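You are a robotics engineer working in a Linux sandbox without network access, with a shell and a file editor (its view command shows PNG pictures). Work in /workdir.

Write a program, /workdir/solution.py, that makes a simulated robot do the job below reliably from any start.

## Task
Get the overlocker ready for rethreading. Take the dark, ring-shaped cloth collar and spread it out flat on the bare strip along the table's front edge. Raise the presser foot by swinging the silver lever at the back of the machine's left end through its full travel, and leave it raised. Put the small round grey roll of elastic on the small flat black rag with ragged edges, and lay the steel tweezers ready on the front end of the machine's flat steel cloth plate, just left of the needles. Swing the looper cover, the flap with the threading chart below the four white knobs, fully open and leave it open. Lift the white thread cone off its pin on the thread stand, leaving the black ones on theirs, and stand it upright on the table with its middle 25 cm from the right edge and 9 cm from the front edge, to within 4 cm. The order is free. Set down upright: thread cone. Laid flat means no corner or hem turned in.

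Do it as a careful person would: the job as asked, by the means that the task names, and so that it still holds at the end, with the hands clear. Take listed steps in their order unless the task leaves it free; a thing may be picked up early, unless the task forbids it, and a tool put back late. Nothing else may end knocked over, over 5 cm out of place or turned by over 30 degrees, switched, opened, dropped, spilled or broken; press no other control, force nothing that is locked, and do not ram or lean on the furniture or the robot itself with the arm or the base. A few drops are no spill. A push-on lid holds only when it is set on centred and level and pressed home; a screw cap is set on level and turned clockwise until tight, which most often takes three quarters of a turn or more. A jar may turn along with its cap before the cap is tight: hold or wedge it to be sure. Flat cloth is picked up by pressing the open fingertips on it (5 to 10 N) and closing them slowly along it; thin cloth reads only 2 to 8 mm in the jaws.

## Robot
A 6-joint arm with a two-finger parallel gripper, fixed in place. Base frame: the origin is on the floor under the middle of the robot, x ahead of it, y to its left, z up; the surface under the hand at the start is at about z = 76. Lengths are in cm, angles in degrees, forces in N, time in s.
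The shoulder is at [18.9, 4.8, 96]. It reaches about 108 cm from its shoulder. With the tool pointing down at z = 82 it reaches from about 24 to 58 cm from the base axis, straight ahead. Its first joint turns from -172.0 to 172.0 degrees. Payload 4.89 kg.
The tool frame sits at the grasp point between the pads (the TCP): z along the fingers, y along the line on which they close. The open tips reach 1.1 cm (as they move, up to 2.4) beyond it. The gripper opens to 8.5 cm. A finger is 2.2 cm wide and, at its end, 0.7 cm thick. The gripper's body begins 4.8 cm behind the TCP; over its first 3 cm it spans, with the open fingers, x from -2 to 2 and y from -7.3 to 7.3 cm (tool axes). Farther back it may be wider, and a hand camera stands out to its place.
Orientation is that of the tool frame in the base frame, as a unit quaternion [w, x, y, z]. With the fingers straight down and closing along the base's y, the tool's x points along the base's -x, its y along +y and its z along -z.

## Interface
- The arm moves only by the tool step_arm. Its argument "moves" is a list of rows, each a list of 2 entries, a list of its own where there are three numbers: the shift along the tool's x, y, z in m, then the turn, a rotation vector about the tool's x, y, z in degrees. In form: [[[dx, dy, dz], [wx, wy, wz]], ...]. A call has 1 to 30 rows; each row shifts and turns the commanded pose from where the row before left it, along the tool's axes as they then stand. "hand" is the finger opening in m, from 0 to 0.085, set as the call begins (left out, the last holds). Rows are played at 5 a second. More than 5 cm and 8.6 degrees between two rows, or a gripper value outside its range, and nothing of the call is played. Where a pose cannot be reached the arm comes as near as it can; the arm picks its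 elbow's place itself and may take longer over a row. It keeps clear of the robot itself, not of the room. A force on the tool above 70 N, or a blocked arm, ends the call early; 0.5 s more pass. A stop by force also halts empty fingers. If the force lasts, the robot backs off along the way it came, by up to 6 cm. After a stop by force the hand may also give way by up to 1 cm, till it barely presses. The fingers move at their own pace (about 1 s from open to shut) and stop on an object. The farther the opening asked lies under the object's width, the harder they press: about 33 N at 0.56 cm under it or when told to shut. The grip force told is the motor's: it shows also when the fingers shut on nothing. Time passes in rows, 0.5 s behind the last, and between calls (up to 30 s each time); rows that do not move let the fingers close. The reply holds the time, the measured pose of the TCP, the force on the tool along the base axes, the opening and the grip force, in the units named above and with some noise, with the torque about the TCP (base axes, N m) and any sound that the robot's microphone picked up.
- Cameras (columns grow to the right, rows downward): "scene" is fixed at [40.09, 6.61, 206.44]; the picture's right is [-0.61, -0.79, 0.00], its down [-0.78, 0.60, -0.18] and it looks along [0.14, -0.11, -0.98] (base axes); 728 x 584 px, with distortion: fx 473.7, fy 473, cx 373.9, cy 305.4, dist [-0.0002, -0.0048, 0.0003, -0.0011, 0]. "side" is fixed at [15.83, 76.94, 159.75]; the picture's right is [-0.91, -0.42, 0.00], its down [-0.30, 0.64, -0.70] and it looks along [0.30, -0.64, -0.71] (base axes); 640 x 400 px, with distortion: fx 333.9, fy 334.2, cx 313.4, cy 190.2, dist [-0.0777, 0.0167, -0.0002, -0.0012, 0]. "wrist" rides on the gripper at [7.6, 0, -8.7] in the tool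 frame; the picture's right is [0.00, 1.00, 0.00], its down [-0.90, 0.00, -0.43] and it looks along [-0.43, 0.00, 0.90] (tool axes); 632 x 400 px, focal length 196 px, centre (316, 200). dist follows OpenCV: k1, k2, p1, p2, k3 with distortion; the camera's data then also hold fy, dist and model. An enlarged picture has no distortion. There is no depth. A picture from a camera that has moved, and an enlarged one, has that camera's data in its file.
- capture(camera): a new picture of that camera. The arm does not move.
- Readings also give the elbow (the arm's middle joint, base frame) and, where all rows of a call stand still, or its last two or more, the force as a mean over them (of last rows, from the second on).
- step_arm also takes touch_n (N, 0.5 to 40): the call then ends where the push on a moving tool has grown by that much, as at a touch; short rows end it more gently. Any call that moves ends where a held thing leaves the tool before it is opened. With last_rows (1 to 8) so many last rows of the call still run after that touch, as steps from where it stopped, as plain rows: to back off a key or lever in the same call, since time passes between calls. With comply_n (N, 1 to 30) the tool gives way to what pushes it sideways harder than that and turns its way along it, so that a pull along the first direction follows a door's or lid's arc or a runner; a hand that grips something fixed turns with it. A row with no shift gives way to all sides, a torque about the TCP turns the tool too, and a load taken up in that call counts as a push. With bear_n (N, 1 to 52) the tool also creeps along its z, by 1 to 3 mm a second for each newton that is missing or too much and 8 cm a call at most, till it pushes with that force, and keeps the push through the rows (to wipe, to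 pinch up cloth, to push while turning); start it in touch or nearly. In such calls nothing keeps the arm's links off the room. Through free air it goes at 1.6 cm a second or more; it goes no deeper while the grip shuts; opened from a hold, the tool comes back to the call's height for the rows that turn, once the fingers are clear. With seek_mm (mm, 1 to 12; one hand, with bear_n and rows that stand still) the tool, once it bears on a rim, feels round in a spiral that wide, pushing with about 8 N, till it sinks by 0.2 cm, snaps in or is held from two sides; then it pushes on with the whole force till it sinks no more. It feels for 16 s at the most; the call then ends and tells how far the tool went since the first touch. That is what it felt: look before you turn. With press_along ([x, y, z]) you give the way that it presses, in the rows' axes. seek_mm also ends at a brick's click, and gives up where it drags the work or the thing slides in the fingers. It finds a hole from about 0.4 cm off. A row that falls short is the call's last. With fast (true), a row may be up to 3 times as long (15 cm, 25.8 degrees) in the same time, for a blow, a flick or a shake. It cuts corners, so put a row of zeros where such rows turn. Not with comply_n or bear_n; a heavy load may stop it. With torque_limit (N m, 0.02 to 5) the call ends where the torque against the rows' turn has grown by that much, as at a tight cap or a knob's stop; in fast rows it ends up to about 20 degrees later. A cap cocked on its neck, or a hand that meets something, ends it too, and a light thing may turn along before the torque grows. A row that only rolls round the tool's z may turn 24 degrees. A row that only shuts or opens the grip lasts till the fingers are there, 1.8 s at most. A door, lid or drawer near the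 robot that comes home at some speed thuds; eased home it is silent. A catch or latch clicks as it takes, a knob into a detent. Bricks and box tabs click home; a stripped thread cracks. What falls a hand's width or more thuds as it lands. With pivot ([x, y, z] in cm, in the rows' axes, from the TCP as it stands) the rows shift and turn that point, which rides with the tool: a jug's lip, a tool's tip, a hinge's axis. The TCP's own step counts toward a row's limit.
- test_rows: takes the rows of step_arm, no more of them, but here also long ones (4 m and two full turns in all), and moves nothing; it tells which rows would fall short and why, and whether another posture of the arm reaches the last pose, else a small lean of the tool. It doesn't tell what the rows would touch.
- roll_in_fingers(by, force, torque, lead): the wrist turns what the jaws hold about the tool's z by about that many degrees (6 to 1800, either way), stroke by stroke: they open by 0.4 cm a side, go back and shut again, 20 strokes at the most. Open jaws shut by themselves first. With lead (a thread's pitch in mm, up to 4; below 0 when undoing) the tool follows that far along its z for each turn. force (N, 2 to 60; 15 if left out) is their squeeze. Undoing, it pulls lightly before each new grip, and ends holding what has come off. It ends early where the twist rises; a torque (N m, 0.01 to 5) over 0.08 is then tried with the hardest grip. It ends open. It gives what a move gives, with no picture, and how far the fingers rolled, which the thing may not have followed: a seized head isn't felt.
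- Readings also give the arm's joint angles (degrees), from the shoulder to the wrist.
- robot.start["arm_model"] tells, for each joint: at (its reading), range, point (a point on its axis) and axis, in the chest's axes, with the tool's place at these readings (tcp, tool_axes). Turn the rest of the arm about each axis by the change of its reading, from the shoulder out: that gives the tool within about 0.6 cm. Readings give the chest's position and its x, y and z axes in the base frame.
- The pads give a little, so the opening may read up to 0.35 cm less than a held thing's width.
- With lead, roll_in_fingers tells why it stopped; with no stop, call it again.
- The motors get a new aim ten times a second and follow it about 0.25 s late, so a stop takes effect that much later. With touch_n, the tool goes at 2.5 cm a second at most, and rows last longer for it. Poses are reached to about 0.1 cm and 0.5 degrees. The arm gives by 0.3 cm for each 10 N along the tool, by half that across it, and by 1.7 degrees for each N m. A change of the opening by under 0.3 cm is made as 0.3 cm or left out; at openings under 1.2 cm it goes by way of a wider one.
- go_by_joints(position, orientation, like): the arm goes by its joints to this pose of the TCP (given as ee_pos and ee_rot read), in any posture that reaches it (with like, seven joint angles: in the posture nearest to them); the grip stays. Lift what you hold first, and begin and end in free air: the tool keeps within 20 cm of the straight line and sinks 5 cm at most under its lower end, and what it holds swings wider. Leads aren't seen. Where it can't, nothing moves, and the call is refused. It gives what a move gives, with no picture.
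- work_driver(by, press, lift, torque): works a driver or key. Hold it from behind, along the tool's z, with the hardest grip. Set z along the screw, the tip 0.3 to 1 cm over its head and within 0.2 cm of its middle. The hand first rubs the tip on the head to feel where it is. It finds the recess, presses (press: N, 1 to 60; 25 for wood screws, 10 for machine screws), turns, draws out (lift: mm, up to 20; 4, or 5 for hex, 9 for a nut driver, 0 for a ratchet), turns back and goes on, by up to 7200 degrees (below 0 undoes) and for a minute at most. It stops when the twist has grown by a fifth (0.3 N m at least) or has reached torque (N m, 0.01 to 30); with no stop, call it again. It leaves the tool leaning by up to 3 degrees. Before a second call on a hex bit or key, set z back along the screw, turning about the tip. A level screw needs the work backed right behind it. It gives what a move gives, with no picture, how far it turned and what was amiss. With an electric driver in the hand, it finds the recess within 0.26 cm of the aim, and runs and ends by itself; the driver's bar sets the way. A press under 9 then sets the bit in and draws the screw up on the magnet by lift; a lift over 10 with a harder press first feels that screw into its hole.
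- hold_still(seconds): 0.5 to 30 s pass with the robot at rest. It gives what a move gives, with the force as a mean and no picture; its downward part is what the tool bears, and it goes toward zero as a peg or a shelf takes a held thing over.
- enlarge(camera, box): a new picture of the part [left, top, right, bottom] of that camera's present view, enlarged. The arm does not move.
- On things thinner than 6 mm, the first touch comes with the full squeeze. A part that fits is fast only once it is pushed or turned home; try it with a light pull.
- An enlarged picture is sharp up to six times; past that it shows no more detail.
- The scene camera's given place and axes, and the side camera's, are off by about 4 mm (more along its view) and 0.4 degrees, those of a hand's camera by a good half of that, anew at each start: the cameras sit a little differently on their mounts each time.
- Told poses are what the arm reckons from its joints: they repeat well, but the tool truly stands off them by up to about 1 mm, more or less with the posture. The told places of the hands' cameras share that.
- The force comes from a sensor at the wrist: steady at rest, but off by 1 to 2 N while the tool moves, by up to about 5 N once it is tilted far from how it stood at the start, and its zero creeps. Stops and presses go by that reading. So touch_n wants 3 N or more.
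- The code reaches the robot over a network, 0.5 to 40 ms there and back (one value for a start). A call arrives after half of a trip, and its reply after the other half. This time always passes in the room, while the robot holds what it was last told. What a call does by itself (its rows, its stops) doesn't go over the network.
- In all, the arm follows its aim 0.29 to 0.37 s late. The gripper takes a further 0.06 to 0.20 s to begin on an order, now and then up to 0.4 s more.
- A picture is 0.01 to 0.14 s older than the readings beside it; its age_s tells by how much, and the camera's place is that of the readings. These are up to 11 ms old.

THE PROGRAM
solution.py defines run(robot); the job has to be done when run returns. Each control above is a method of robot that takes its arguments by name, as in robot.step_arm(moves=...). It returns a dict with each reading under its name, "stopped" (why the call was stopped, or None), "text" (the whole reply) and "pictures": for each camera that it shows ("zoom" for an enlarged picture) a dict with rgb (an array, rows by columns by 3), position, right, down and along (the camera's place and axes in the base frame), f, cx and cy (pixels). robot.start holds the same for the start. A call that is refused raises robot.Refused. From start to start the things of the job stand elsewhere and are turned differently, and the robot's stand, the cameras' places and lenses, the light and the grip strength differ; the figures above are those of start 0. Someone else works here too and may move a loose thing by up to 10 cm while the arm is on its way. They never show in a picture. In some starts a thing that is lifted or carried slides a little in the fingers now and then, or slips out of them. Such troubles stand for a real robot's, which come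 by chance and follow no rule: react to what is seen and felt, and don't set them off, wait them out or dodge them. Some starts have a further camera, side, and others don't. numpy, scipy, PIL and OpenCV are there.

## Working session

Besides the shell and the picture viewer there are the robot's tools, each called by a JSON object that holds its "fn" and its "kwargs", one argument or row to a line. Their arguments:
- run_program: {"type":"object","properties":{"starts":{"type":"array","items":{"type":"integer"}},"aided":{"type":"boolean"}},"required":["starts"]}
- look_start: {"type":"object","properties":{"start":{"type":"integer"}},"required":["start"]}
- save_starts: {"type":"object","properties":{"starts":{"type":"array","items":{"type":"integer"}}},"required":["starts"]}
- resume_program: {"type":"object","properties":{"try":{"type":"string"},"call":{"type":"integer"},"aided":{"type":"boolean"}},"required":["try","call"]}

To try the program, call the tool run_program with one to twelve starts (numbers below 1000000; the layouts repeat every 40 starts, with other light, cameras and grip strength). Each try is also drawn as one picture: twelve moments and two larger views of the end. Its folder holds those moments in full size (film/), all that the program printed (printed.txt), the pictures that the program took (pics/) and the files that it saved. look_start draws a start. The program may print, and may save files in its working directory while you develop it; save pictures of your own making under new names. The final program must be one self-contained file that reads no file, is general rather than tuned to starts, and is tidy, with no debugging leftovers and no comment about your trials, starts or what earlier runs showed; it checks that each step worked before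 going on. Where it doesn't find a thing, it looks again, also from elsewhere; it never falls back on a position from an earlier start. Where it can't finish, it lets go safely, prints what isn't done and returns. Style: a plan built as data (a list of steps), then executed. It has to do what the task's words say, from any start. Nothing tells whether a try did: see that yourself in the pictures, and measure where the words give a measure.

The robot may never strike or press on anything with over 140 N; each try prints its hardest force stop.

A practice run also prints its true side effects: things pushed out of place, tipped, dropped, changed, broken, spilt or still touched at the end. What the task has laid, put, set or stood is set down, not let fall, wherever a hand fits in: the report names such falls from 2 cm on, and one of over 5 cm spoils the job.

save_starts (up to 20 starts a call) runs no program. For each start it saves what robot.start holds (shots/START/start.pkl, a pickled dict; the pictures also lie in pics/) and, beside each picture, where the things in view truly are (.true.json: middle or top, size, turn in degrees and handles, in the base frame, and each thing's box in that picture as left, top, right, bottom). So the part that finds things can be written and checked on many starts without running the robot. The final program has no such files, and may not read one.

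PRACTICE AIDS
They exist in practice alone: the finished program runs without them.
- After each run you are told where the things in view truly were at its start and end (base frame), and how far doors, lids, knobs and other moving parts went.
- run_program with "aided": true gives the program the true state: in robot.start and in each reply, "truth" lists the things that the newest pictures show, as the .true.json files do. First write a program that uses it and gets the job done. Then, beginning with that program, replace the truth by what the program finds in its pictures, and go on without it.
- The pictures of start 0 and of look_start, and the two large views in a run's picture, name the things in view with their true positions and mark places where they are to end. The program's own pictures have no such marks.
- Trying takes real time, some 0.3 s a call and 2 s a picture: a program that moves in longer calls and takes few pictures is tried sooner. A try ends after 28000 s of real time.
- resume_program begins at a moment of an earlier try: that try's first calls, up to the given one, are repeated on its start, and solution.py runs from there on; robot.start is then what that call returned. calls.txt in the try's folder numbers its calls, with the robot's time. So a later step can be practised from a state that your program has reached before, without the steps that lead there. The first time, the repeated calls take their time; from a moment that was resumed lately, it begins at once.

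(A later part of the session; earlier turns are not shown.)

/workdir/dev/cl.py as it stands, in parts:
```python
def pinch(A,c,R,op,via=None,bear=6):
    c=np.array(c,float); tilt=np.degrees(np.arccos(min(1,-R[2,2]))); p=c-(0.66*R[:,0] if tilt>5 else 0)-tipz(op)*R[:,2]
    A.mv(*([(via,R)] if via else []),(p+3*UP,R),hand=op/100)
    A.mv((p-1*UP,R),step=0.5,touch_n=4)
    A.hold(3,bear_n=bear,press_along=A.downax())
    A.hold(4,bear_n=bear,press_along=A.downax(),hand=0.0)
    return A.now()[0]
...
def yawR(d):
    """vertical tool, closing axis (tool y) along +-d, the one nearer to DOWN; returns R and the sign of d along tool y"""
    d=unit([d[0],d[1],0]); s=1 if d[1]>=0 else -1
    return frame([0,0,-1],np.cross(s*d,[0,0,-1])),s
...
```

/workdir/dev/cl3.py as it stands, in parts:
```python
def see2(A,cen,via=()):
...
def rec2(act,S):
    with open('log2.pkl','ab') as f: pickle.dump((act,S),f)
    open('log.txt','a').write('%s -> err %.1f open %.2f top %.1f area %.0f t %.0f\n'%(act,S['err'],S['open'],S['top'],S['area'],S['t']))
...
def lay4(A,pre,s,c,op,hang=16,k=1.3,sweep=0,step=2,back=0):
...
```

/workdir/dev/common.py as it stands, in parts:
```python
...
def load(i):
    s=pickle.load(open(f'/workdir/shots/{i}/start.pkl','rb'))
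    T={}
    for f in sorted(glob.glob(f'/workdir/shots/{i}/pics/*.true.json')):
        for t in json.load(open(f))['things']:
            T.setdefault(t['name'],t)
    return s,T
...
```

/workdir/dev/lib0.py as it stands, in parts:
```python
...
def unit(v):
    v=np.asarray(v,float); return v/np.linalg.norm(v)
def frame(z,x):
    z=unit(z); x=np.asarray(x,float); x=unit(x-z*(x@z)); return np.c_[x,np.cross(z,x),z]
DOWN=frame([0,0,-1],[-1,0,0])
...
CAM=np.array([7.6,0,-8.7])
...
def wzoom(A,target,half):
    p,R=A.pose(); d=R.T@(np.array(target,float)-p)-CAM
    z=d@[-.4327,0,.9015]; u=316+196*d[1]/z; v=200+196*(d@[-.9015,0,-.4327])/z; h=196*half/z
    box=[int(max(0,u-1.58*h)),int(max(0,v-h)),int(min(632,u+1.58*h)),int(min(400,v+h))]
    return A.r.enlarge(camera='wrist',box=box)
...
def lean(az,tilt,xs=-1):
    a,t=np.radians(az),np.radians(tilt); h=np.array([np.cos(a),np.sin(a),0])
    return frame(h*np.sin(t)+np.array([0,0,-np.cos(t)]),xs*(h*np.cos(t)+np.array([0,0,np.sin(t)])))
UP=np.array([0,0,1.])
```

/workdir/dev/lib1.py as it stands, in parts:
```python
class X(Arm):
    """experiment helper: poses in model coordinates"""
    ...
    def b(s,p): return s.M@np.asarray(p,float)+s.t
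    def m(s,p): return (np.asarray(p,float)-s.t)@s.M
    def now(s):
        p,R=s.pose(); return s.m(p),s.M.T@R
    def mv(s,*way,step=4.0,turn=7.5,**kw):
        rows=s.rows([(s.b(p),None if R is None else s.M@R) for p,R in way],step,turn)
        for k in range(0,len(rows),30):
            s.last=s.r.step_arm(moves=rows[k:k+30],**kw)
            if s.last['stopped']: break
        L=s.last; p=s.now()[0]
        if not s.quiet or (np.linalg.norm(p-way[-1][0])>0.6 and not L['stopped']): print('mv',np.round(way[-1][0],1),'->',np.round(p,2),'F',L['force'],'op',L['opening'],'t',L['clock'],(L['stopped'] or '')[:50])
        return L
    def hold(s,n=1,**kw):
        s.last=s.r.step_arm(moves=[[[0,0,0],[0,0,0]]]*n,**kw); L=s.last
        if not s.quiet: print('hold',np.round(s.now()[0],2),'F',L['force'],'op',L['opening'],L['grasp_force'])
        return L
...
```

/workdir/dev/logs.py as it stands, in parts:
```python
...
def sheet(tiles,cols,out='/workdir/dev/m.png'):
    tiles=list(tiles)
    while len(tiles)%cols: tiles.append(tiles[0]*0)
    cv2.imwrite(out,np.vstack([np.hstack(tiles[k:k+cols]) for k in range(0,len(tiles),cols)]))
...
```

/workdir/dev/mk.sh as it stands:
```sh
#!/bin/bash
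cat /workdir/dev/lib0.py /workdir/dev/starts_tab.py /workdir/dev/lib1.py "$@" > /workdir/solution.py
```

```bash
cd /workdir; cat > dev/e15.py <<'EOF'
def note(*a): open('log.txt','a').write(' '.join(str(x) for x in a)+'\n')
def tag(A,name,r):
    A.tags.append((name,r['pictures'].get('zoom'),r.get('truth'),{k:A.last[k] for k in ('ee_pos','ee_rot','opening')})); pickle.dump((A.M,A.t,A.tags),open('tags.pkl','wb')); return r
def look(A,name,target,az,el,dist,half,via=(),**kw):
    R=lean(az,80-el); a,e=np.radians([az,el]); d=np.array([np.cos(a)*np.cos(e),np.sin(a)*np.cos(e),-np.sin(e)])
    A.mv(*via,(np.array(target)-d*dist-R@CAM,R),step=4.9,turn=8.5,**kw); return tag(A,name,wzoom(A,A.b(target),half))
def thing(A,r,name):
    return [t for t in r['truth'] if t['name']==name][0]
def down(az): return frame([0,0,-1],[np.cos(np.radians(az)),np.sin(np.radians(az)),0])
def run(robot):
    A=X(robot); A.quiet=True; A.tags=[]; A.tr=lambda *a:None; T={t['name']:t for t in robot.start['truth']}; j1=A.m([6,0,0]); F=dict(step=4.9,turn=8.5)
    p,R=A.now(); A.mv(([min(p[0],45),p[1],p[2]],R),([39,10,104],DOWN),([39,10,90],DOWN),**F); tag(A,'fingers',robot.enlarge(camera='wrist',box=[216,180,416,306]))
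    look(A,'plate',[63,-5,82.5],0,50,20,6,[([42,0,100],DOWN)])
    look(A,'front2',[66,-24,90],-35,32,27,9); look(A,'front',[66,-24,90],0,32,26,9)
    look(A,'cone1',[78.2,-57.4,99],-45,15,33,10); look(A,'cone2',[78.2,-57.4,99],-15,15,33,10)
    A.mv(([52,-45,104],DOWN),([54,-47,94],DOWN),**F); tag(A,'rag',wzoom(A,A.b([60,-47,76]),9))
    A.mv(([52,-27,98],DOWN),**F); r=tag(A,'top',wzoom(A,A.b([50,-28,76]),14))
    # roll
    c=A.m(thing(A,r,'elastic roll')['centre']); tw=thing(A,r,'tweezers'); tc=A.m(tw['centre']); ta=tw['yaw']-np.degrees(np.arctan2(A.M[1,0],A.M[0,0]))
    A.mv(([c[0]+3,c[1],86],DOWN),hand=0.06,**F); tag(A,'roll',wzoom(A,A.b(c),5))
    u=np.array([np.cos(np.radians(ta)),np.sin(np.radians(ta)),0]); R=yawR(u)[0]; p=np.array([c[0],c[1],78.55])
    A.mv((p+3*UP,R),**F); A.mv((p,R),step=0.5,touch_n=4); A.hold(3,hand=0.0); note('roll',A.last['opening'])
    A.mv((p+3*UP,R),([50,-40,82],R),([60.3,-47.2,81],R),step=3); A.mv(([60.3,-47.2,77.5],R),step=0.4,touch_n=3)
    A.hold(2,hand=0.055); A.mv(([60.3,-47.2,84],R),([55,-47,90],DOWN),**F); tag(A,'rag2',wzoom(A,A.b([60,-47,76]),9))
    # collar
    c=[37,22 if j1[1]<5 else 33]
    A.mv(([46,-30,98],DOWN),**F); R=lean(0,30); p=pinch(A,[62.4,-6.3,82.6],R,2.4,[50,-8,98]); g=A.last['opening']
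    A.mv((p+[-1,1,5],R),(p+[-5,3,13],R),step=1.5); tag(A,'hang',robot.enlarge(camera='wrist',box=[116,20,516,273]))
    up=lay4(A,[],-1,c,2.4,sweep=6.5); S=see2(A,c,up); rec2(dict(grip=g),S)
    # tweezers
    A.mv(([46,-10,96],DOWN),([tc[0]-1,tc[1],88],DOWN),**F); tag(A,'tweezers',wzoom(A,A.b(tc),8))
    off=3.6 if tc[0]>56.5 else 0
    u=u*np.sign(u[1]); gp=tc+u*off; az=np.degrees(np.arctan2(u[1],u[0])); s=1 if u[0]<0.2 else -1; R=frame([0,0,-1],s*u); p=np.array([gp[0],gp[1],78.55])
    A.mv((p+6*UP,R),(p+1.5*UP,R),hand=0.02,**F); A.mv((p,R),step=0.4,touch_n=4); A.hold(3,hand=0.0); note('tweezers',A.last['opening'],A.now()[0],ta)
    A.mv((p+3*UP,R),step=1.5); tag(A,'held',robot.enlarge(camera='wrist',box=[116,70,516,323]))
    v=np.array([.5,.866,0]); R2=frame(lean(-30,25)[:,2],s*v if off else -v); g=np.array([65.7,-6.8,82.5+0.45])+v*off-2.4*R2[:,2]
    A.mv(([48,-18,88],R),([52,-6,89],R2),(g+2*UP,R2),**F); A.mv((g-0.8*UP,R2),step=0.3,touch_n=3); note('place',A.now()[0]-g)
    A.mv((A.now()[0]+0.15*UP,R2)); A.hold(2,hand=0.018); A.mv((A.now()[0]-R2[:,2]*3+UP,R2),step=1.5); r=look(A,'plate2',[65,-6,82.5],0,50,20,7,[([54,-2,95],R2)]); note(thing(A,r,'tweezers'))
    # lever
    R=lean(-90,10); A.mv(([60,8,104],R),([83,2,104],R),hand=0.0,**F)
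    def pad(a,r=6.2,h=0.5):
        a=np.radians(a); return np.array([83.1,-9+r*np.cos(a)+h*np.sin(a),95-r*np.sin(a)+h*np.cos(a)])-2.4*R[:,2]
    A.mv((pad(-15),R),step=2); L=A.mv(*[(pad(a),R) for a in range(-10,56,5)],step=0.5,touch_n=12); note('lever',A.now()[0],L['force'],L['stopped'])
    A.mv((A.now()[0]+[0,2,2],R),([83,2,104],R),step=2); A.mv(([60,8,104],R),([48,-10,100],DOWN),**F)
    # cover
    R=lean(0,58)
    def cov(a,u,n):
        a=np.radians(a); return np.array([66.4+n*np.cos(a)-u*np.sin(a),-26.8,77.7+u*np.cos(a)+n*np.sin(a)])
    tab=lambda a,n: cov(a,11.45,n)+1.1*R[:,0]-2.3*R[:,2]
    A.mv((tab(0,-7),R),(tab(0,-1.2),R),hand=0.05,**F);A.mv((tab(0,1),R),step=0.3,touch_n=4); n=(A.now()[0]-tab(0,0))[0]-0.2
    A.mv((tab(0,n),R)); A.hold(3,hand=0.02); note('tab',n,A.last['opening'])
    A.mv(*[(tab(a,n-0.5*a/40),R) for a in range(3,34,3)],step=0.7); note(A.last['opening'],A.last['force'])
    A.hold(2,hand=0.05); A.mv((A.now()[0]+[-3,0,4],R),step=2)
    R=lean(0,40); rim=lambda a,deep: cov(a,11.7,2.4)-1.1*R[:,0]+(deep-2.4)*R[:,2]
    A.mv((rim(27,-2),R),hand=0.0); A.mv((rim(27,1.3),R),step=0.5,touch_n=5)
    L=A.mv(*[(rim(a,1.3),R) for a in range(30,92,3)],step=0.7,touch_n=12); note('cover',A.now()[0],L['force'],L['stopped'])
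    A.mv((A.now()[0]+[0.5,0,1.5],R),(A.now()[0]+[-4,0,9],R),step=2); look(A,'front3',[64,-24,84],0,32,28,10)
    # cone
    G=np.array([78.2,-57.4,100]); far=np.hypot(*(G-j1)[:2])>102; az,t=(-32,73) if far else (-25,55); R=lean(az,t); z=R[:,2]; box=[158,0,474,200+60]
    A.mv(([50,-40,106],lean(az,55)),(G-z*9,R),hand=0.08,**F); A.mv((G-z*0.3,R),step=1,touch_n=5); A.hold(5,hand=0.03); note('cone',A.now()[0],A.last['opening']); G=A.now()[0]
    A.mv((G+[0,0,15.8],R),step=1.5,touch_n=8); note('lift',A.now()[0]-G,A.last['force'],A.last['stopped']); R2=lean(-55,t)
    A.mv((G+[-2,-1.5,15.8],R),(G+[-4,-2.5,12],R),(G+[-7,-2.5,8],lean(az-8,t)),(G+[-11,-1.5,7],R2),step=1.5); A.hold(2); note('slack',A.last['force'],A.last['moment']); tag(A,'cone3',robot.enlarge(camera='wrist',box=box))
    for k in range(1,9):
        A.mv((G+[-11,-1.5,7]-np.array([.62,.68,.38])*k,R2),step=0.5); A.hold(2); note(k,A.last['force'],A.last['moment'],A.last['opening'])
    r=tag(A,'cone4',robot.enlarge(camera='wrist',box=box)); note([x for x in r['truth'] if 'part-used' in x['name']])
    g=np.array([31,-45,84.]); az=np.interp(np.hypot(*(g-j1)[:2]),[29,43,55,70],[50,30,0,-20]); R3=lean(az,t); g=g-0.3*R3[:,2]
    A.mv(([52,-58,92],lean((az-55)/2,t)),([42,-52,87],R3),(g+2*UP,R3),step=3); r=tag(A,'cone5',robot.enlarge(camera='wrist',box=box)); note([x for x in r['truth'] if 'part-used' in x['name']])
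    A.mv((g-1.5*UP,R3),step=0.4,touch_n=3); note('down',A.now()[0]-g,A.last['force'],A.last['moment']); A.hold(4,hand=0.075); h=unit(R3[:,2]*[1,1,0]); p=A.now()[0]
    A.mv((p-h*5+UP*2,R3),(p-h*6+UP*10,R3),step=2); r=tag(A,'cone6',wzoom(A,A.b([31,-45,82]),10)); note([x for x in r['truth'] if 'part-used' in x['name']])
    note(robot.test_rows(moves=[[[0,0,-0.1],[0,0,0]],[[0,0,1.5],[0,0,0]]])); note(robot.test_rows(moves=[[[0,0,-0.02],[0,0,0]]]))
EOF
dev/mk.sh dev/cl.py dev/cl2.py dev/cl3.py dev/e15.py
```

```text
(no output)
```

{"fn": "run_program", "kwargs": {
  "starts": [3,9,12,27,35,28],
  "aided": true
}}

```text
start 3: the program ran to its end; ended at 168 s after 103 calls; force stops 0; side effects: none; picture: runs/021_start3/film.png
truly, at the start (base frame, cm): collar middle [53.1, 36.4, 80.2], its own corners [[50.2, 37.2, 76.1], [54.1, 30.9, 77.1], [59.0, 35.6, 82.6], [54.0, 43.4, 76.3]], 67% lying open; sewing table front top [38.5, 11.7, 76.0], turned -45.0 degrees; foot lifter lever middle [69.4, 48.0, 95.0], turned to -0.0 degrees (shut 0.0, open 40.0); elastic roll middle [59.7, -2.7, 76.6], turned -62.0 degrees; rag middle [83.1, 2.1, 76.2], its own corners [[75.5, 6.8, 76.1], [84.3, -6.0, 76.2], [92.5, 0.8, 76.1], [81.0, 10.2, 76.1]], 100% lying open; tweezers middle [61.1, 7.3, 76.4], turned 121.0 degrees; cloth plate top [58.7, 34.7, 82.5], turned -45.0 degrees; looper cover middle [70.7, 23.6, 84.5], turned to -0.0 degrees (shut 0.0, open 80.0); part-used thread cone middle [103.0, 7.7, 98.4], turned 15.0 degrees
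truly, at the end (base frame, cm): collar middle [10.4, 41.4, 76.4], its own corners [[4.1, 42.8, 77.7], [11.3, 35.0, 76.1], [17.6, 43.5, 76.3], [3.4, 47.9, 76.1]], 100% lying open; sewing table front top [38.5, 11.7, 76.0], turned -45.0 degrees; foot lifter lever middle [70.1, 47.3, 92.6], turned to 40.0 degrees (shut 0.0, open 40.0); elastic roll middle [83.1, 2.1, 76.7], turned -63.0 degrees; rag middle [83.1, 2.2, 76.1], its own corners [[75.5, 6.8, 76.1], [84.3, -6.0, 76.2], [92.4, 0.8, 76.1], [81.0, 10.2, 76.1]], 100% lying open; tweezers middle [58.1, 34.6, 82.9], turned 105.0 degrees; cloth plate top [58.7, 34.7, 82.5], turned -45.0 degrees; looper cover middle [65.8, 18.7, 79.2], turned to 80.0 degrees (shut 0.0, open 80.0); part-used thread cone middle [61.0, -16.9, 82.4], turned 37.0 degrees; threading wire middle [72.6, 14.1, 76.2], turned -47.0 degrees; threading wire middle [70.4, 15.7, 76.2], turned -57.0 degrees; lower looper tension knob middle [74.4, 18.6, 93.7], turned to 0.0 degrees (shut -120.0, open 120.0); taped pin magnet middle [68.1, 17.9, 76.8], turned -51.0 degrees
truly, parts that move: foot lifter lever turns from 0 (shut) to 40 (open) degrees: -0 at the start, -0 to 40 on the way, 40 at the end; looper cover turns from 0 (shut) to 80 (open) degrees: -0 at the start, -0 to 80 on the way, 80 at the end; needle bar slides from 0 (shut) to 20 (open) mm: 0 at the start, 0 to 0 on the way, 0 at the end; lamp head turns from -50 (shut) to 50 (open) degrees: 0 at the start, 0 to 0 on the way, 0 at the end; left needle tension knob turns from -120 (shut) to 120 (open) degrees: 0 at the start, 0 to 0 on the way, 0 at the end; foot pressure screw turns from -180 (shut) to 180 (open) degrees: 0 at the start, 0 to 0 on the way, 0 at the end; presser foot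 slides from 0 (shut) to 8 (open) mm: -0 at the start, -0 to 8 on the way, 8 at the end; right needle tension knob turns from -120 (shut) to 120 (open) degrees: 0 at the start, 0 to 0 on the way, 0 at the end

start 9: the program ran to its end; ended at 177 s after 103 calls; force stops 1, the hardest at 71 N; side effects: cone was dropped, not set down; part-used thread cone was let fall 10 cm into its place; picture: runs/021_start9/film.png
truly, at the start (base frame, cm): collar middle [63.3, -11.9, 80.2], its own corners [[61.8, -9.3, 76.1], [60.1, -16.4, 77.1], [66.8, -16.6, 82.6], [68.8, -7.6, 76.3]], 67% lying open; sewing table front top [35.5, -19.0, 76.0], turned -90.0 degrees; foot lifter lever middle [83.0, -15.2, 95.0], turned to -0.0 degrees (shut 0.0, open 40.0); elastic roll middle [51.8, -43.3, 76.6], turned -76.0 degrees; rag middle [60.2, -57.3, 76.2], its own corners [[58.2, -48.6, 76.1], [55.3, -63.9, 76.2], [65.9, -64.8, 76.1], [64.4, -50.1, 76.1]], 100% lying open; tweezers middle [42.8, -39.4, 76.4], turned 43.0 degrees; cloth plate top [66.0, -17.0, 82.5], turned -90.0 degrees; looper cover middle [66.7, -33.4, 84.5], turned to -0.0 degrees (shut 0.0, open 80.0); part-used thread cone middle [78.2, -67.4, 98.4], turned -30.0 degrees; lamp head middle [65.2, -22.2, 108.6], turned to 0.0 degrees (shut -50.0, open 50.0); right needle tension knob middle [65.8, -33.1, 93.7], turned to 0.0 degrees (shut -120.0, open 120.0); left needle tension knob middle [65.8, -29.9, 93.7], turned to 0.0 degrees (shut -120.0, open 120.0); lamp neck middle [74.7, -33.2, 105.2], turned to 0.0 degrees (shut -25.0, open 70.0); upper looper tension knob middle [65.8, -36.3, 93.7], turned to 0.0 degrees (shut -120.0, open 120.0); machine thread middle [70.7, -48.5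, 106.5]; lower looper tension knob middle [65.8, -39.5, 93.7], turned to 0.0 degrees (shut -120.0, open 120.0)
truly, at the end (base frame, cm): collar middle [37.4, 21.7, 76.5], its own corners [[31.8, 26.4, 76.5], [32.6, 15.4, 76.1], [43.7, 17.3, 76.1], [38.9, 32.0, 76.1]], 100% lying open; sewing table front top [35.5, -19.0, 76.0], turned -90.0 degrees; foot lifter lever middle [83.0, -16.1, 92.6], turned to 40.0 degrees (shut 0.0, open 40.0); elastic roll middle [60.3, -57.2, 76.7], turned -76.0 degrees; rag middle [60.2, -57.3, 76.1], its own corners [[58.2, -48.6, 76.1], [55.3, -63.9, 76.2], [65.9, -64.8, 76.1], [64.4, -50.1, 76.1]], 100% lying open; tweezers middle [65.7, -16.9, 82.9], turned 60.0 degrees; cloth plate top [66.0, -17.0, 82.5], turned -90.0 degrees; looper cover middle [59.8, -33.4, 79.2], turned to 80.0 degrees (shut 0.0, open 80.0); part-used thread cone middle [77.9, -67.2, 98.4], turned -2.0 degrees; threading wire middle [61.3, -41.4, 76.2], turned -92.0 degrees; threading wire middle [60.8, -38.7, 76.2], turned -102.0 degrees; lower looper tension knob middle [65.8, -39.5, 93.7], turned to 0.0 degrees (shut -120.0, open 120.0); taped pin magnet middle [60.8, -35.5, 76.8], turned -96.0 degrees; plus key middle [68.0, -47.4, 84.0], slid to -0.0 (shut 0.0, open 0.2); upper looper tension knob middle [65.8, -36.3, 93.7], turned to 0.0 degrees (shut -120.0, open 120.0)
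truly, parts that move: foot lifter lever turns from 0 (shut) to 40 (open) degrees: -0 at the start, -0 to 40 on the way, 40 at the end; looper cover turns from 0 (shut) to 80 (open) degrees: -0 at the start, -0 to 80 on the way, 80 at the end; lamp head turns from -50 (shut) to 50 (open) degrees: 0 at the start, 0 to 0 on the way, 0 at the end; right needle tension knob turns from -120 (shut) to 120 (open) degrees: 0 at the start, 0 to 0 on the way, 0 at the end; left needle tension knob turns from -120 (shut) to 120 (open) degrees: 0 at the start, 0 to 0 on the way, 0 at the end; lamp neck turns from -25 (shut) to 70 (open) degrees: 0 at the start, 0 to 0 on the way, 0 at the end; upper looper tension knob turns from -120 (shut) to 120 (open) degrees: 0 at the start, 0 to 0 on the way, 0 at the end; lower looper tension knob turns from -120 (shut) to 120 (open) degrees: 0 at the start, 0 to 0 on the way, 0 at the end

start 12: the program ran to its end; ended at 177 s after 103 calls; force stops 0; side effects: none; picture: runs/021_start12/film.png
truly, at the start (base frame, cm): collar middle [63.3, 28.1, 80.2], its own corners [[61.8, 30.7, 76.1], [60.1, 23.6, 77.1], [66.8, 23.4, 82.6], [68.8, 32.5, 76.3]], 67% lying open; sewing table front top [35.5, 21.0, 76.0], turned -90.0 degrees; foot lifter lever middle [83.0, 24.8, 95.0], turned to -0.0 degrees (shut 0.0, open 40.0); elastic roll middle [51.7, 5.2, 76.6], turned 167.0 degrees; rag middle [60.3, -17.3, 76.2], its own corners [[58.2, -8.6, 76.1], [55.4, -23.9, 76.2], [66.0, -24.8, 76.1], [64.4, -10.1, 76.1]], 100% lying open; tweezers middle [57.2, 2.6, 76.4], turned -82.0 degrees; cloth plate top [66.0, 23.0, 82.5], turned -90.0 degrees; looper cover middle [66.7, 6.7, 84.5], turned to -0.0 degrees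 (shut 0.0, open 80.0); part-used thread cone middle [78.2, -27.4, 98.4], turned -30.0 degrees; lamp head middle [65.2, 17.8, 108.6], turned to 0.0 degrees (shut -50.0, open 50.0); left needle tension knob middle [65.8, 10.1, 93.7], turned to 0.0 degrees (shut -120.0, open 120.0); foot pressure screw middle [75.8, 19.0, 100.6], turned to 0.0 degrees (shut -180.0, open 180.0); lamp neck middle [74.7, 6.8, 105.2], turned to 0.0 degrees (shut -25.0, open 70.0); right needle tension knob middle [65.8, 6.9, 93.7], turned to 0.0 degrees (shut -120.0, open 120.0); upper looper tension knob middle [65.8, 3.7, 93.7], turned to 0.0 degrees (shut -120.0, open 120.0); oil plug middle [77.4, 9.5, 99.6], turned -90.0 degrees
truly, at the end (base frame, cm): collar middle [37.1, 50.7, 76.3], its own corners [[31.2, 55.1, 76.1], [32.7, 43.4, 76.1], [43.5, 47.0, 76.1], [37.9, 61.4, 76.1]], 100% lying open; sewing table front top [35.5, 21.0, 76.0], turned -90.0 degrees; foot lifter lever middle [83.0, 23.9, 92.6], turned to 40.0 degrees (shut 0.0, open 40.0); elastic roll middle [50.3, 10.0, 76.6], turned 163.0 degrees; rag middle [60.1, -16.0, 76.2], its own corners [[57.8, -7.4, 76.1], [55.4, -22.7, 76.3], [66.0, -23.4, 76.1], [64.1, -8.7, 76.1]], 100% lying open; tweezers middle [57.2, 2.6, 76.4], turned -82.0 degrees; cloth plate top [66.0, 23.0, 82.5], turned -90.0 degrees; looper cover middle [59.8, 6.7, 79.2], turned to 80.0 degrees (shut 0.0, open 80.0); part-used thread cone middle [30.9, -15.3, 82.4], turned 29.0 degrees; tweezers arm middle [56.6, 2.8, 76.4], turned to -0.0 degrees (shut 0.0, open 4.0); threading wire middle [61.3, -1.4, 76.2], turned -92.0 degrees; threading wire middle [60.8, 1.3, 76.2], turned -102.0 degrees; lower looper tension knob middle [65.8, 0.5,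 93.7], turned to 0.0 degrees (shut -120.0, open 120.0); plus key middle [68.0, -7.4, 84.0], slid to -0.0 (shut 0.0, open 0.2); auto key middle [68.0, -7.4, 81.5], slid to -0.0 (shut 0.0, open 0.2)
truly, parts that move: foot lifter lever turns from 0 (shut) to 40 (open) degrees: -0 at the start, -0 to 40 on the way, 40 at the end; looper cover turns from 0 (shut) to 80 (open) degrees: -0 at the start, -0 to 80 on the way, 80 at the end; lamp head turns from -50 (shut) to 50 (open) degrees: 0 at the start, 0 to 0 on the way, 0 at the end; left needle tension knob turns from -120 (shut) to 120 (open) degrees: 0 at the start, 0 to 0 on the way, 0 at the end; foot pressure screw turns from -180 (shut) to 180 (open) degrees: 0 at the start, 0 to 0 on the way, 0 at the end; lamp neck turns from -25 (shut) to 70 (open) degrees: 0 at the start, 0 to 0 on the way, 0 at the end; right needle tension knob turns from -120 (shut) to 120 (open) degrees: 0 at the start, 0 to 0 on the way, 0 at the end; upper looper tension knob turns from -120 (shut) to 120 (open) degrees: 0 at the start, 0 to 0 on the way, 0 at the end

start 27: the program ran to its end; ended at 172 s after 103 calls; force stops 0; side effects: none; picture: runs/021_start27/film.png
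truly, at the start (base frame, cm): collar middle [63.3, 8.1, 80.2], its own corners [[61.8, 10.7, 76.1], [60.1, 3.6, 77.1], [66.8, 3.4, 82.6], [68.8, 12.4, 76.3]], 67% lying open; sewing table front top [35.5, 1.0, 76.0], turned -90.0 degrees; foot lifter lever middle [83.0, 4.8, 95.0], turned to -0.0 degrees (shut 0.0, open 40.0); elastic roll middle [53.9, -23.2, 76.6], turned 123.0 degrees; rag middle [60.2, -37.3, 76.2], its own corners [[58.2, -28.6, 76.1], [55.3, -43.9, 76.2], [65.9, -44.8, 76.1], [64.4, -30.1, 76.1]], 100% lying open; tweezers middle [44.0, -22.6, 76.4], turned -71.0 degrees; cloth plate top [66.0, 3.0, 82.5], turned -90.0 degrees; looper cover middle [66.7, -13.4, 84.5], turned to -0.0 degrees (shut 0.0, open 80.0); part-used thread cone middle [78.2, -47.4, 98.4], turned -30.0 degrees; machine thread middle [70.8, -28.5, 106.5]; needle magnet middle [70.4, -26.5, 98.8], turned -70.0 degrees; machine thread middle [74.2, -25.7, 106.5]; lower looper tension knob middle [65.8, -19.5, 93.7], turned to 0.0 degrees (shut -120.0, open 120.0); upper looper tension knob middle [65.8, -16.3, 93.7], turned to 0.0 degrees (shut -120.0, open 120.0); lamp head middle [65.2, -2.2, 108.6], turned to 0.0 degrees (shut -50.0, open 50.0); right needle tension knob middle [65.8, -13.1, 93.7], turned to 0.0 degrees (shut -120.0, open 120.0)
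truly, at the end (base frame, cm): collar middle [37.0, 31.0, 76.3], its own corners [[30.8, 35.0, 76.2], [33.3, 23.4, 76.1], [43.7, 27.7, 76.1], [37.0, 41.7, 76.1]], 100% lying open; sewing table front top [35.5, 1.0, 76.0], turned -90.0 degrees; foot lifter lever middle [83.0, 3.9, 92.6], turned to 40.0 degrees (shut 0.0, open 40.0); elastic roll middle [60.2, -37.2, 76.7], turned 123.0 degrees; rag middle [60.3, -37.4, 76.1], its own corners [[58.2, -28.7, 76.1], [55.4, -44.0, 76.2], [66.0, -44.9, 76.1], [64.5, -30.2, 76.1]], 100% lying open; tweezers middle [65.6, 3.1, 82.9], turned 59.0 degrees; cloth plate top [66.0, 3.0, 82.5], turned -90.0 degrees; looper cover middle [59.8, -13.4, 79.2], turned to 80.0 degrees (shut 0.0, open 80.0); part-used thread cone middle [31.4, -35.0, 82.4], turned 22.0 degrees; threading wire middle [61.3, -21.4, 76.2], turned -92.0 degrees; lower looper tension knob middle [65.8, -19.5, 93.7], turned to 0.0 degrees (shut -120.0, open 120.0); plus key middle [68.0, -27.4, 84.0], slid to -0.0 (shut 0.0, open 0.2)
truly, parts that move: foot lifter lever turns from 0 (shut) to 40 (open) degrees: -0 at the start, -0 to 40 on the way, 40 at the end; looper cover turns from 0 (shut) to 80 (open) degrees: -0 at the start, -0 to 80 on the way, 80 at the end; lower looper tension knob turns from -120 (shut) to 120 (open) degrees: 0 at the start, 0 to 0 on the way, 0 at the end; upper looper tension knob turns from -120 (shut) to 120 (open) degrees: 0 at the start, 0 to 0 on the way, 0 at the end; lamp head turns from -50 (shut) to 50 (open) degrees: 0 at the start, 0 to 0 on the way, 0 at the end; right needle tension knob turns from -120 (shut) to 120 (open) degrees: 0 at the start, 0 to 0 on the way, 0 at the end; needle bar slides from 0 (shut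) to 20 (open) mm: 0 at the start, 0 to 0 on the way, 0 at the end; left needle tension knob turns from -120 (shut) to 120 (open) degrees: 0 at the start, 0 to 0 on the way, 0 at the end

start 35: the program ran to its end; ended at 181 s after 103 calls; force stops 0; side effects: none; picture: runs/021_start35/film.png
truly, at the start (base frame, cm): collar middle [63.3, -21.9, 80.2], its own corners [[61.8, -19.3, 76.1], [60.1, -26.4, 77.1], [66.8, -26.6, 82.6], [68.8, -17.6, 76.3]], 67% lying open; sewing table front top [35.5, -29.0, 76.0], turned -90.0 degrees; foot lifter lever middle [83.0, -25.2, 95.0], turned to -0.0 degrees (shut 0.0, open 40.0); elastic roll middle [43.7, -49.5, 76.6], turned -17.0 degrees; rag middle [60.2, -67.3, 76.2], its own corners [[58.2, -58.6, 76.1], [55.3, -73.9, 76.2], [65.9, -74.8, 76.1], [64.4, -60.1, 76.1]], 100% lying open; tweezers middle [52.9, -51.6, 76.4], turned -117.0 degrees; cloth plate top [66.0, -27.0, 82.5], turned -90.0 degrees; looper cover middle [66.7, -43.4, 84.5], turned to -0.0 degrees (shut 0.0, open 80.0); part-used thread cone middle [78.2, -77.4, 98.4], turned -30.0 degrees
truly, at the end (base frame, cm): collar middle [37.3, 11.6, 76.3], its own corners [[31.3, 16.1, 76.1], [32.9, 4.4, 76.1], [43.7, 7.8, 76.3], [38.1, 22.2, 76.1]], 100% lying open; sewing table front top [35.5, -29.0, 76.0], turned -90.0 degrees; foot lifter lever middle [83.0, -26.1, 92.6], turned to 40.0 degrees (shut 0.0, open 40.0); elastic roll middle [60.4, -67.2, 76.7], turned -17.0 degrees; rag middle [60.2, -67.2, 76.1], its own corners [[58.2, -58.6, 76.1], [55.3, -73.8, 76.2], [65.9, -74.8, 76.1], [64.4, -60.1, 76.1]], 100% lying open; tweezers middle [65.8, -26.9, 82.9], turned -120.0 degrees; cloth plate top [66.0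, -27.0, 82.5], turned -90.0 degrees; looper cover middle [59.8, -43.4, 79.2], turned to 80.0 degrees (shut 0.0, open 80.0); part-used thread cone middle [30.8, -65.1, 82.4], turned -17.0 degrees; threading wire middle [61.3, -51.4, 76.2], turned -92.0 degrees; threading wire middle [60.8, -48.7, 76.2], turned -102.0 degrees; lower looper tension knob middle [65.8, -49.5, 93.7], turned to 0.0 degrees (shut -120.0, open 120.0); taped pin magnet middle [60.8, -45.5, 76.8], turned -96.0 degrees; upper looper tension knob middle [65.8, -46.3, 93.7], turned to 0.0 degrees (shut -120.0, open 120.0); plus key middle [68.0, -57.4, 84.0], slid to -0.0 (shut 0.0, open 0.2)
truly, parts that move: foot lifter lever turns from 0 (shut) to 40 (open) degrees: -0 at the start, -0 to 40 on the way, 40 at the end; looper cover turns from 0 (shut) to 80 (open) degrees: -0 at the start, -0 to 80 on the way, 80 at the end; needle bar slides from 0 (shut) to 20 (open) mm: 0 at the start, 0 to 0 on the way, 0 at the end; lamp head turns from -50 (shut) to 50 (open) degrees: 0 at the start, 0 to 0 on the way, 0 at the end; left needle tension knob turns from -120 (shut) to 120 (open) degrees: 0 at the start, 0 to 0 on the way, 0 at the end; presser foot slides from 0 (shut) to 8 (open) mm: -0 at the start, -0 to 8 on the way, 8 at the end; right needle tension knob turns from -120 (shut) to 120 (open) degrees: 0 at the start, 0 to 0 on the way, 0 at the end; foot pressure screw turns from -180 (shut) to 180 (open) degrees: 0 at the start, 0 to 0 on the way, 0 at the end

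start 28: the program ran to its end; ended at 172 s after 103 calls; force stops 0; side effects: none; picture: runs/021_start28/film.png
truly, at the start (base frame, cm): collar middle [63.3, 8.1, 80.2], its own corners [[61.8, 10.7, 76.1], [60.1, 3.6, 77.1], [66.8, 3.4, 82.6], [68.8, 12.4, 76.3]], 67% lying open; sewing table front top [35.5, 1.0, 76.0], turned -90.0 degrees; foot lifter lever middle [83.0, 4.8, 95.0], turned to -0.0 degrees (shut 0.0, open 40.0); elastic roll middle [45.7, -16.0, 76.6], turned 14.0 degrees; rag middle [60.2, -37.3, 76.2], its own corners [[58.2, -28.6, 76.1], [55.3, -43.9, 76.2], [65.9, -44.8, 76.1], [64.4, -30.1, 76.1]], 100% lying open; tweezers middle [57.2, -17.4, 76.4], turned -82.0 degrees; cloth plate top [66.0, 3.0, 82.5], turned -90.0 degrees; looper cover middle [66.7, -13.4, 84.5], turned to -0.0 degrees (shut 0.0, open 80.0); part-used thread cone middle [78.2, -47.4, 98.4], turned -30.0 degrees; lamp head middle [65.2, -2.2, 108.6], turned to 0.0 degrees (shut -50.0, open 50.0); foot pressure screw middle [75.8, -1.0, 100.6], turned to 0.0 degrees (shut -180.0, open 180.0); lamp neck middle [74.7, -13.2, 105.2], turned to 0.0 degrees (shut -25.0, open 70.0); left needle tension knob middle [65.8, -9.9, 93.7], turned to 0.0 degrees (shut -120.0, open 120.0); oil plug middle [77.4, -10.5, 99.6], turned -90.0 degrees; needle bar middle [69.1, -1.6, 87.6], slid to 0.0 (shut 0.0, open 2.0); right needle tension knob middle [65.8, -13.1, 93.7], turned to 0.0 degrees (shut -120.0, open 120.0)
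truly, at the end (base frame, cm): collar middle [37.1, 30.6, 76.3], its own corners [[31.2, 35.0, 76.1], [32.8, 23.3, 76.1], [43.6, 26.9, 76.1], [37.9, 41.3, 76.1]], 100% lying open; sewing table front top [35.5, 1.0, 76.0], turned -90.0 degrees; foot lifter lever middle [83.0, 3.9, 92.6], turned to 40.0 degrees (shut 0.0, open 40.0); elastic roll middle [60.4, -37.1, 76.7], turned 14.0 degrees; rag middle [60.1, -37.5, 76.1], its own corners [[58.0, -28.9, 76.1], [55.3, -44.2, 76.1], [65.9, -45.0, 76.1], [64.3, -30.3, 76.1]], 100% lying open; tweezers middle [57.2, -17.4, 76.4], turned -82.0 degrees; cloth plate top [66.0, 3.0, 82.5], turned -90.0 degrees; looper cover middle [59.8, -13.4, 79.2], turned to 80.0 degrees (shut 0.0, open 80.0); part-used thread cone middle [31.5, -35.1, 82.4], turned 19.0 degrees; tweezers arm middle [56.6, -17.2, 76.4], turned to -0.0 degrees (shut 0.0, open 4.0); threading wire middle [61.3, -21.4, 76.2], turned -92.0 degrees; lower looper tension knob middle [65.8, -19.5, 93.7], turned to 0.0 degrees (shut -120.0, open 120.0); plus key middle [68.0, -27.4, 84.0], slid to -0.0 (shut 0.0, open 0.2)
truly, parts that move: foot lifter lever turns from 0 (shut) to 40 (open) degrees: -0 at the start, -0 to 40 on the way, 40 at the end; looper cover turns from 0 (shut) to 80 (open) degrees: -0 at the start, -0 to 80 on the way, 80 at the end; lamp head turns from -50 (shut) to 50 (open) degrees: 0 at the start, 0 to 0 on the way, 0 at the end; foot pressure screw turns from -180 (shut) to 180 (open) degrees: 0 at the start, 0 to 0 on the way, 0 at the end; lamp neck turns from -25 (shut) to 70 (open) degrees: 0 at the start, 0 to 0 on the way, 0 at the end; left needle tension knob turns from -120 (shut) to 120 (open) degrees: 0 at the start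, 0 to 0 on the way, 0 at the end; needle bar slides from 0 (shut) to 20 (open) mm: 0 at the start, 0 to 0 on the way, 0 at the end; right needle tension knob turns from -120 (shut) to 120 (open) degrees: 0 at the start, 0 to 0 on the way, 0 at the end
```

```bash
cd /workdir; for s in 3 9 12 28 35; do echo "== $s"; grep -v "^{'text\|^{'stopped" runs/021_start$s/log.txt | cut -c1-170 | sed "s/'size.*'tilt'/tilt/; s/'foot_top.*//" | grep -v '^[1278] \['; done; tail -2 runs/021_start3/log.txt | cut -c1-900; cat > dev/tags.py <<'EOF'
import pickle,cv2,numpy as np
from logs import sheet,dirs
def tags(d):
    M,t,L=pickle.load(open(f'/workdir/runs/{d}/tags.pkl','rb')); return M,t,{n:(p,tr,r) for n,p,tr,r in L}
def show(ds,names,cols,w=500):
    T=[]
    for d in ds:
        G=tags(d)[2]
        for n in names:
            im=G[n][0]['rgb'][:,:,::-1]; s=min(w/im.shape[1],w*400/632/im.shape[0]); im=cv2.resize(im,None,fx=s,fy=s,interpolation=cv2.INTER_AREA); o=np.zeros((int(w*400/632)+1,w,3),np.uint8); o[:im.shape[0],:im.shape[1]]=im[:o.shape[0],:w]
            cv2.putText(o,d[4:]+' '+n,(3,13),0,0.45,(0,0,255),1); T.append(o)
    sheet(T,cols)
EOF
cd dev; python -c "
from tags import *
show(['021_start12','021_start27'],['fingers','plate','front','front2','cone1','cone2','rag','top','tweezers','hang'],4)
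print(tags('021_start12')[2]['top'][0]['rgb'].shape)"
```

```text
== 3
roll 3.93
{'grip': 0.21} -> err 3.7 open 1.00 top 78.1 area 114 t 57
tweezers 0.48 [ 48.33069685 -28.12172545  78.61      ] 75.99989477042514
place [-0.02235046  0.05605727 -0.13513869]
{'name': 'tweezers', 'centre': [58.1, 34.6, 82.9], tilt: 0, 
lever [83.14160938 -3.23870176 94.25      ] [0.1, 0.4, 2.7] stopped in row 24: the force on the tool changed by as much as was asked; the commanded pose now lies on the r
tab -0.17952979276967512 3.48
3.48 [10.4, 5.0, -2.2]
cover [ 55.52904635 -26.77823579  83.91      ] [3.9, -0.4, 0.1] stopped in row 20: the force on the tool changed by as much as was asked; the commanded pose now lies on t
cone [ 78.07862556 -57.28993481 100.19      ] 3.96
lift [ 0.0424263  -0.05656862 15.82      ] [3.4, -1.2, -3.2] None
slack [2.4, -0.5, -1.8] [0.06, 0.08, -0.02]
3 [1.0, 2.1, -1.5] [-0.02, -0.1, -0.01] 3.96
4 [0.2, 5.6, -0.8] [-0.14, -0.16, -0.08] 3.96
5 [-0.3, 7.9, 1.2] [-0.14, -0.1, -0.05] 3.96
6 [0.1, 9.3, 1.6] [-0.19, -0.04, -0.14] 3.96
[{'name': 'part-used thread cone', 'centre': [96.6, -8.7, 102.3], tilt: 3, 
[{'name': 'part-used thread cone', 'centre': [60.8, -17.2, 84.1], tilt: 3, 
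down [-0.0804061  -0.08435984  0.12792707] [4.2, -0.8, -0.4] [0.15, 0.26, 0.43]
[{'name': 'part-used thread cone', 'centre': [61.0, -16.9, 82.4], tilt: 0, 
== 9
roll 3.89
{'grip': 0.23} -> err 0.5 open 1.00 top 78.3 area 129 t 59
tweezers 0.48 [ 42.84 -29.37  78.54] 43.0
place [ 0.04839556 -0.03714191 -0.20513869]
{'name': 'tweezers', 'centre': [65.7, -16.9, 82.9], tilt: 0, 
lever [83.09 -3.27 94.12] [-0.1, 1.3, 1.7] stopped in row 25: the force on the tool changed by as much as was asked; the commanded pose now lies on the row's line, as far
tab -0.2765781881836958 3.47
3.47 [7.6, -1.9, 1.1]
cover [ 55.53 -26.79  83.68] [2.6, -0.6, 2.4] stopped in row 20: the force on the tool changed by as much as was asked; the commanded pose now lies on the row's line, as 
cone [ 78.05 -57.28 100.14] 3.96
lift [ 0.07 -0.06 14.35] [0.1, 0.5, -3.9] stopped in row 11: the force on the tool changed by as much as was asked; the commanded pose now lies on the row's line, as far 
slack [0.3, -0.8, 0.9] [0.1, 0.06, 0.1]
3 [-0.3, -1.2, 1.3] [0.21, 0.07, 0.14] 2.97
4 [-0.9, -1.1, 1.7] [0.27, 0.02, 0.21] 2.97
5 [-0.5, -0.6, 1.4] [0.19, 0.02, 0.13] 2.97
6 [-0.2, -0.7, 1.1] [0.17, 0.04, 0.08] 2.97
[{'name': 'part-used thread cone', 'centre': [77.9, -67.2, 98.4], tilt: 0, 
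[{'name': 'part-used thread cone', 'centre': [77.9, -67.2, 98.4], tilt: 0, 
down [-0.0562031  -0.0408865  -1.55207293] [1.4, -0.6, 1.7] [0.08, 0.27, 0.13]
[{'name': 'part-used thread cone', 'centre': [77.9, -67.2, 98.4], tilt: 0, 
== 12
roll 0.0
{'grip': 0.27} -> err 0.3 open 1.00 top 77.5 area 138 t 61
tweezers 0.0 [ 56.73 -23.88  80.  ] -82.0
place [-0.02160444 -0.03474191 -0.28513869]
{'name': 'tweezers', 'centre': [57.2, 2.6, 76.4], tilt: 0, 
lever [83.14 -3.27 94.26] [-0.4, 0.3, 3.0] stopped in row 24: the force on the tool changed by as much as was asked; the commanded pose now lies on the row's line, as far
tab -0.1965781881836975 3.47
3.47 [7.3, 0.9, 1.0]
cover [ 55.52 -26.81  83.86] [1.4, -1.1, 1.0] stopped in row 20: the force on the tool changed by as much as was asked; the commanded pose now lies on the row's line, as 
cone [ 78.01 -57.28 100.22] 3.94
lift [ 0.09 -0.07 15.8 ] [1.4, -0.9, 0.1] None
slack [1.4, -1.2, -0.6] [0.13, 0.18, -0.2]
3 [3.4, 1.4, 0.3] [0.04, 0.26, -0.3] 3.94
4 [4.5, 3.4, 2.4] [0.09, 0.28, -0.19] 3.94
5 [6.8, 6.0, 3.1] [0.0, 0.32, -0.28] 3.94
6 [7.6, 6.1, 3.7] [0.03, 0.4, -0.32] 3.94
[{'name': 'part-used thread cone', 'centre': [62.2, -34.4, 102.4], tilt: 2, 
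[{'name': 'part-used thread cone', 'centre': [30.6, -15.4, 84.2], tilt: 3, 
down [-0.12131254 -0.11235886  0.18792707] [0.5, -0.7, 0.1] [0.05, 0.05, 0.08]
[{'name': 'part-used thread cone', 'centre': [30.9, -15.3, 82.4], tilt: 0, 
== 28
roll 3.91
{'grip': 0.29} -> err 0.2 open 1.00 top 77.5 area 133 t 59
tweezers 0.0 [ 56.73 -23.82  80.08] -82.0
place [-0.02160444 -0.02474191 -0.18513869]
{'name': 'tweezers', 'centre': [57.2, -17.4, 76.4], tilt: 0, 
lever [83.08 -3.26 94.32] [-0.5, -0.1, 0.5] stopped in row 24: the force on the tool changed by as much as was asked; the commanded pose now lies on the row's line, as fa
tab -0.23657818818369664 3.48
3.48 [4.6, 3.5, 3.0]
cover [ 55.54 -26.79  83.84] [-1.0, -0.3, 2.5] stopped in row 20: the force on the tool changed by as much as was asked; the commanded pose now lies on the row's line, as
cone [ 77.98 -57.31 100.12] 4.01
lift [-0.03  0.06 15.79] [-2.1, -1.4, 0.7] None
slack [-1.9, -2.4, -1.1] [0.23, -0.24, 0.3]
3 [0.4, 0.3, 0.0] [0.16, -0.16, 0.22] 4.01
4 [1.6, 2.0, 0.8] [0.1, -0.17, 0.23] 4.01
5 [3.1, 4.6, 1.9] [0.03, -0.13, 0.19] 3.95
6 [4.5, 5.0, 2.6] [0.07, -0.05, 0.11] 3.95
[{'name': 'part-used thread cone', 'centre': [62.1, -54.4, 102.4], tilt: 6, 
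[{'name': 'part-used thread cone', 'centre': [30.8, -35.2, 84.3], tilt: 6, 
down [-0.04711575 -0.06723517 -0.02207293] [-2.1, -0.6, 5.0] [-0.14, 0.21, -0.1]
[{'name': 'part-used thread cone', 'centre': [31.5, -35.1, 82.4], tilt: 0, 
== 35
roll 3.89
{'grip': 0.23} -> err 0.1 open 1.00 top 77.4 area 141 t 64
tweezers 0.49 [ 52.92 -31.62  78.54] -117.0
place [-0.04160444 -0.05714191 -0.15513869]
{'name': 'tweezers', 'centre': [65.8, -26.9, 82.9], tilt: 0, 
lever [83.07 -3.29 94.24] [1.3, 0.8, 2.3] stopped in row 24: the force on the tool changed by as much as was asked; the commanded pose now lies on the row's line, as far 
tab -0.23657818818369664 3.48
3.48 [10.1, -0.2, -2.3]
cover [ 55.53 -26.83  83.74] [3.8, -0.6, -0.6] stopped in row 20: the force on the tool changed by as much as was asked; the commanded pose now lies on the row's line, as
cone [ 78.02 -57.31 100.13] 3.97
lift [-1.000e-02  5.000e-02  1.578e+01] [5.1, -1.5, -2.6] None
slack [5.7, -0.5, -1.3] [0.0, 0.2, -0.62]
3 [8.4, 1.7, -0.3] [-0.09, 0.25, -0.69] 3.97
4 [9.3, 4.6, 1.2] [-0.12, 0.32, -0.73] 3.97
5 [11.5, 6.8, 1.8] [-0.21, 0.35, -0.73] 3.97
6 [11.2, 6.8, 2.0] [-0.22, 0.33, -0.7] 3.97
[{'name': 'part-used thread cone', 'centre': [62.2, -84.4, 102.4], tilt: 0, 
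[{'name': 'part-used thread cone', 'centre': [30.8, -65.3, 84.1], tilt: 1, 
down [-0.11960201 -0.12587294  0.04228849] [5.3, -1.3, -1.5] [-0.01, -0.07, -0.08]
[{'name': 'part-used thread cone', 'centre': [30.8, -65.1, 82.4], tilt: 0, 
{'stopped': None, 'text': 'would fall short: row 2 (row 2: joint 2 at its end (1 is at the shoulder); short by 66.0 cm and 0.0 degrees; no clear posture reaches the last pose from here)', 'would fall short': 'row 2 (row 2: joint 2 at its end (1 is at the shoulder); short by 66.0 cm and 0.0 degrees; no clear posture reaches the last pose from here)', 'truth': [{'name': 'collar', 'centre': [10.4, 41.4, 76.4], 'corners': [[17.6, 43.5, 76.3], [3.4, 47.9, 76.1], [1.5, 42.3, 76.4], [14.4, 35.5, 76.1]], 'top_z': 78.1, 'own_corners': [[4.1, 42.8, 77.7], [11.3, 35.0, 76.1], [17.6, 43.5, 76.3], [3.4, 47.9, 76.1]], 'lies_open': 1.0}, {'name': 'sewing table front', 'top': [38.5, 11.7, 76.0], 'size': [114.0, 25.0], 'yaw': -45.0}, {'name': 'foot lifter lever', 'centre': [70.1, 47.3, 92.6], 'handles': [[68.8, 48.7, 91.0]], 'moves': 'turns', 'axis': [-0.71, -0.71, 0.0], 'pivot': [72.1, 45.3, 95.0], 'now
{'stopped': None, 'text': 'every row is in reach', 'every row is in reach': '', 'truth': [{'name': 'collar', 'centre': [10.4, 41.4, 76.4], 'corners': [[17.6, 43.5, 76.3], [3.4, 47.9, 76.1], [1.5, 42.3, 76.4], [14.4, 35.5, 76.1]], 'top_z': 78.1, 'own_corners': [[4.1, 42.8, 77.7], [11.3, 35.0, 76.1], [17.6, 43.5, 76.3], [3.4, 47.9, 76.1]], 'lies_open': 1.0}, {'name': 'sewing table front', 'top': [38.5, 11.7, 76.0], 'size': [114.0, 25.0], 'yaw': -45.0}, {'name': 'foot lifter lever', 'centre': [70.1, 47.3, 92.6], 'handles': [[68.8, 48.7, 91.0]], 'moves': 'turns', 'axis': [-0.71, -0.71, 0.0], 'pivot': [72.1, 45.3, 95.0], 'now': 40.0, 'shut_open': [0.0, 40.0]}, {'name':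 'elastic roll', 'centre': [83.1, 2.1, 76.7], 'size': [4.0, 4.0, 1.2], 'yaw': -63.0, 'tilt': 0, 'foot_top_z': [76.1, 77.3]}, {'name': 'rag', 'centre': [83.1, 2.2, 76.1], 'corners': [[92.4, 0.8, 76.1], [81.0, 10.2, 76.1], [75.5, 
(400, 632, 3)
```

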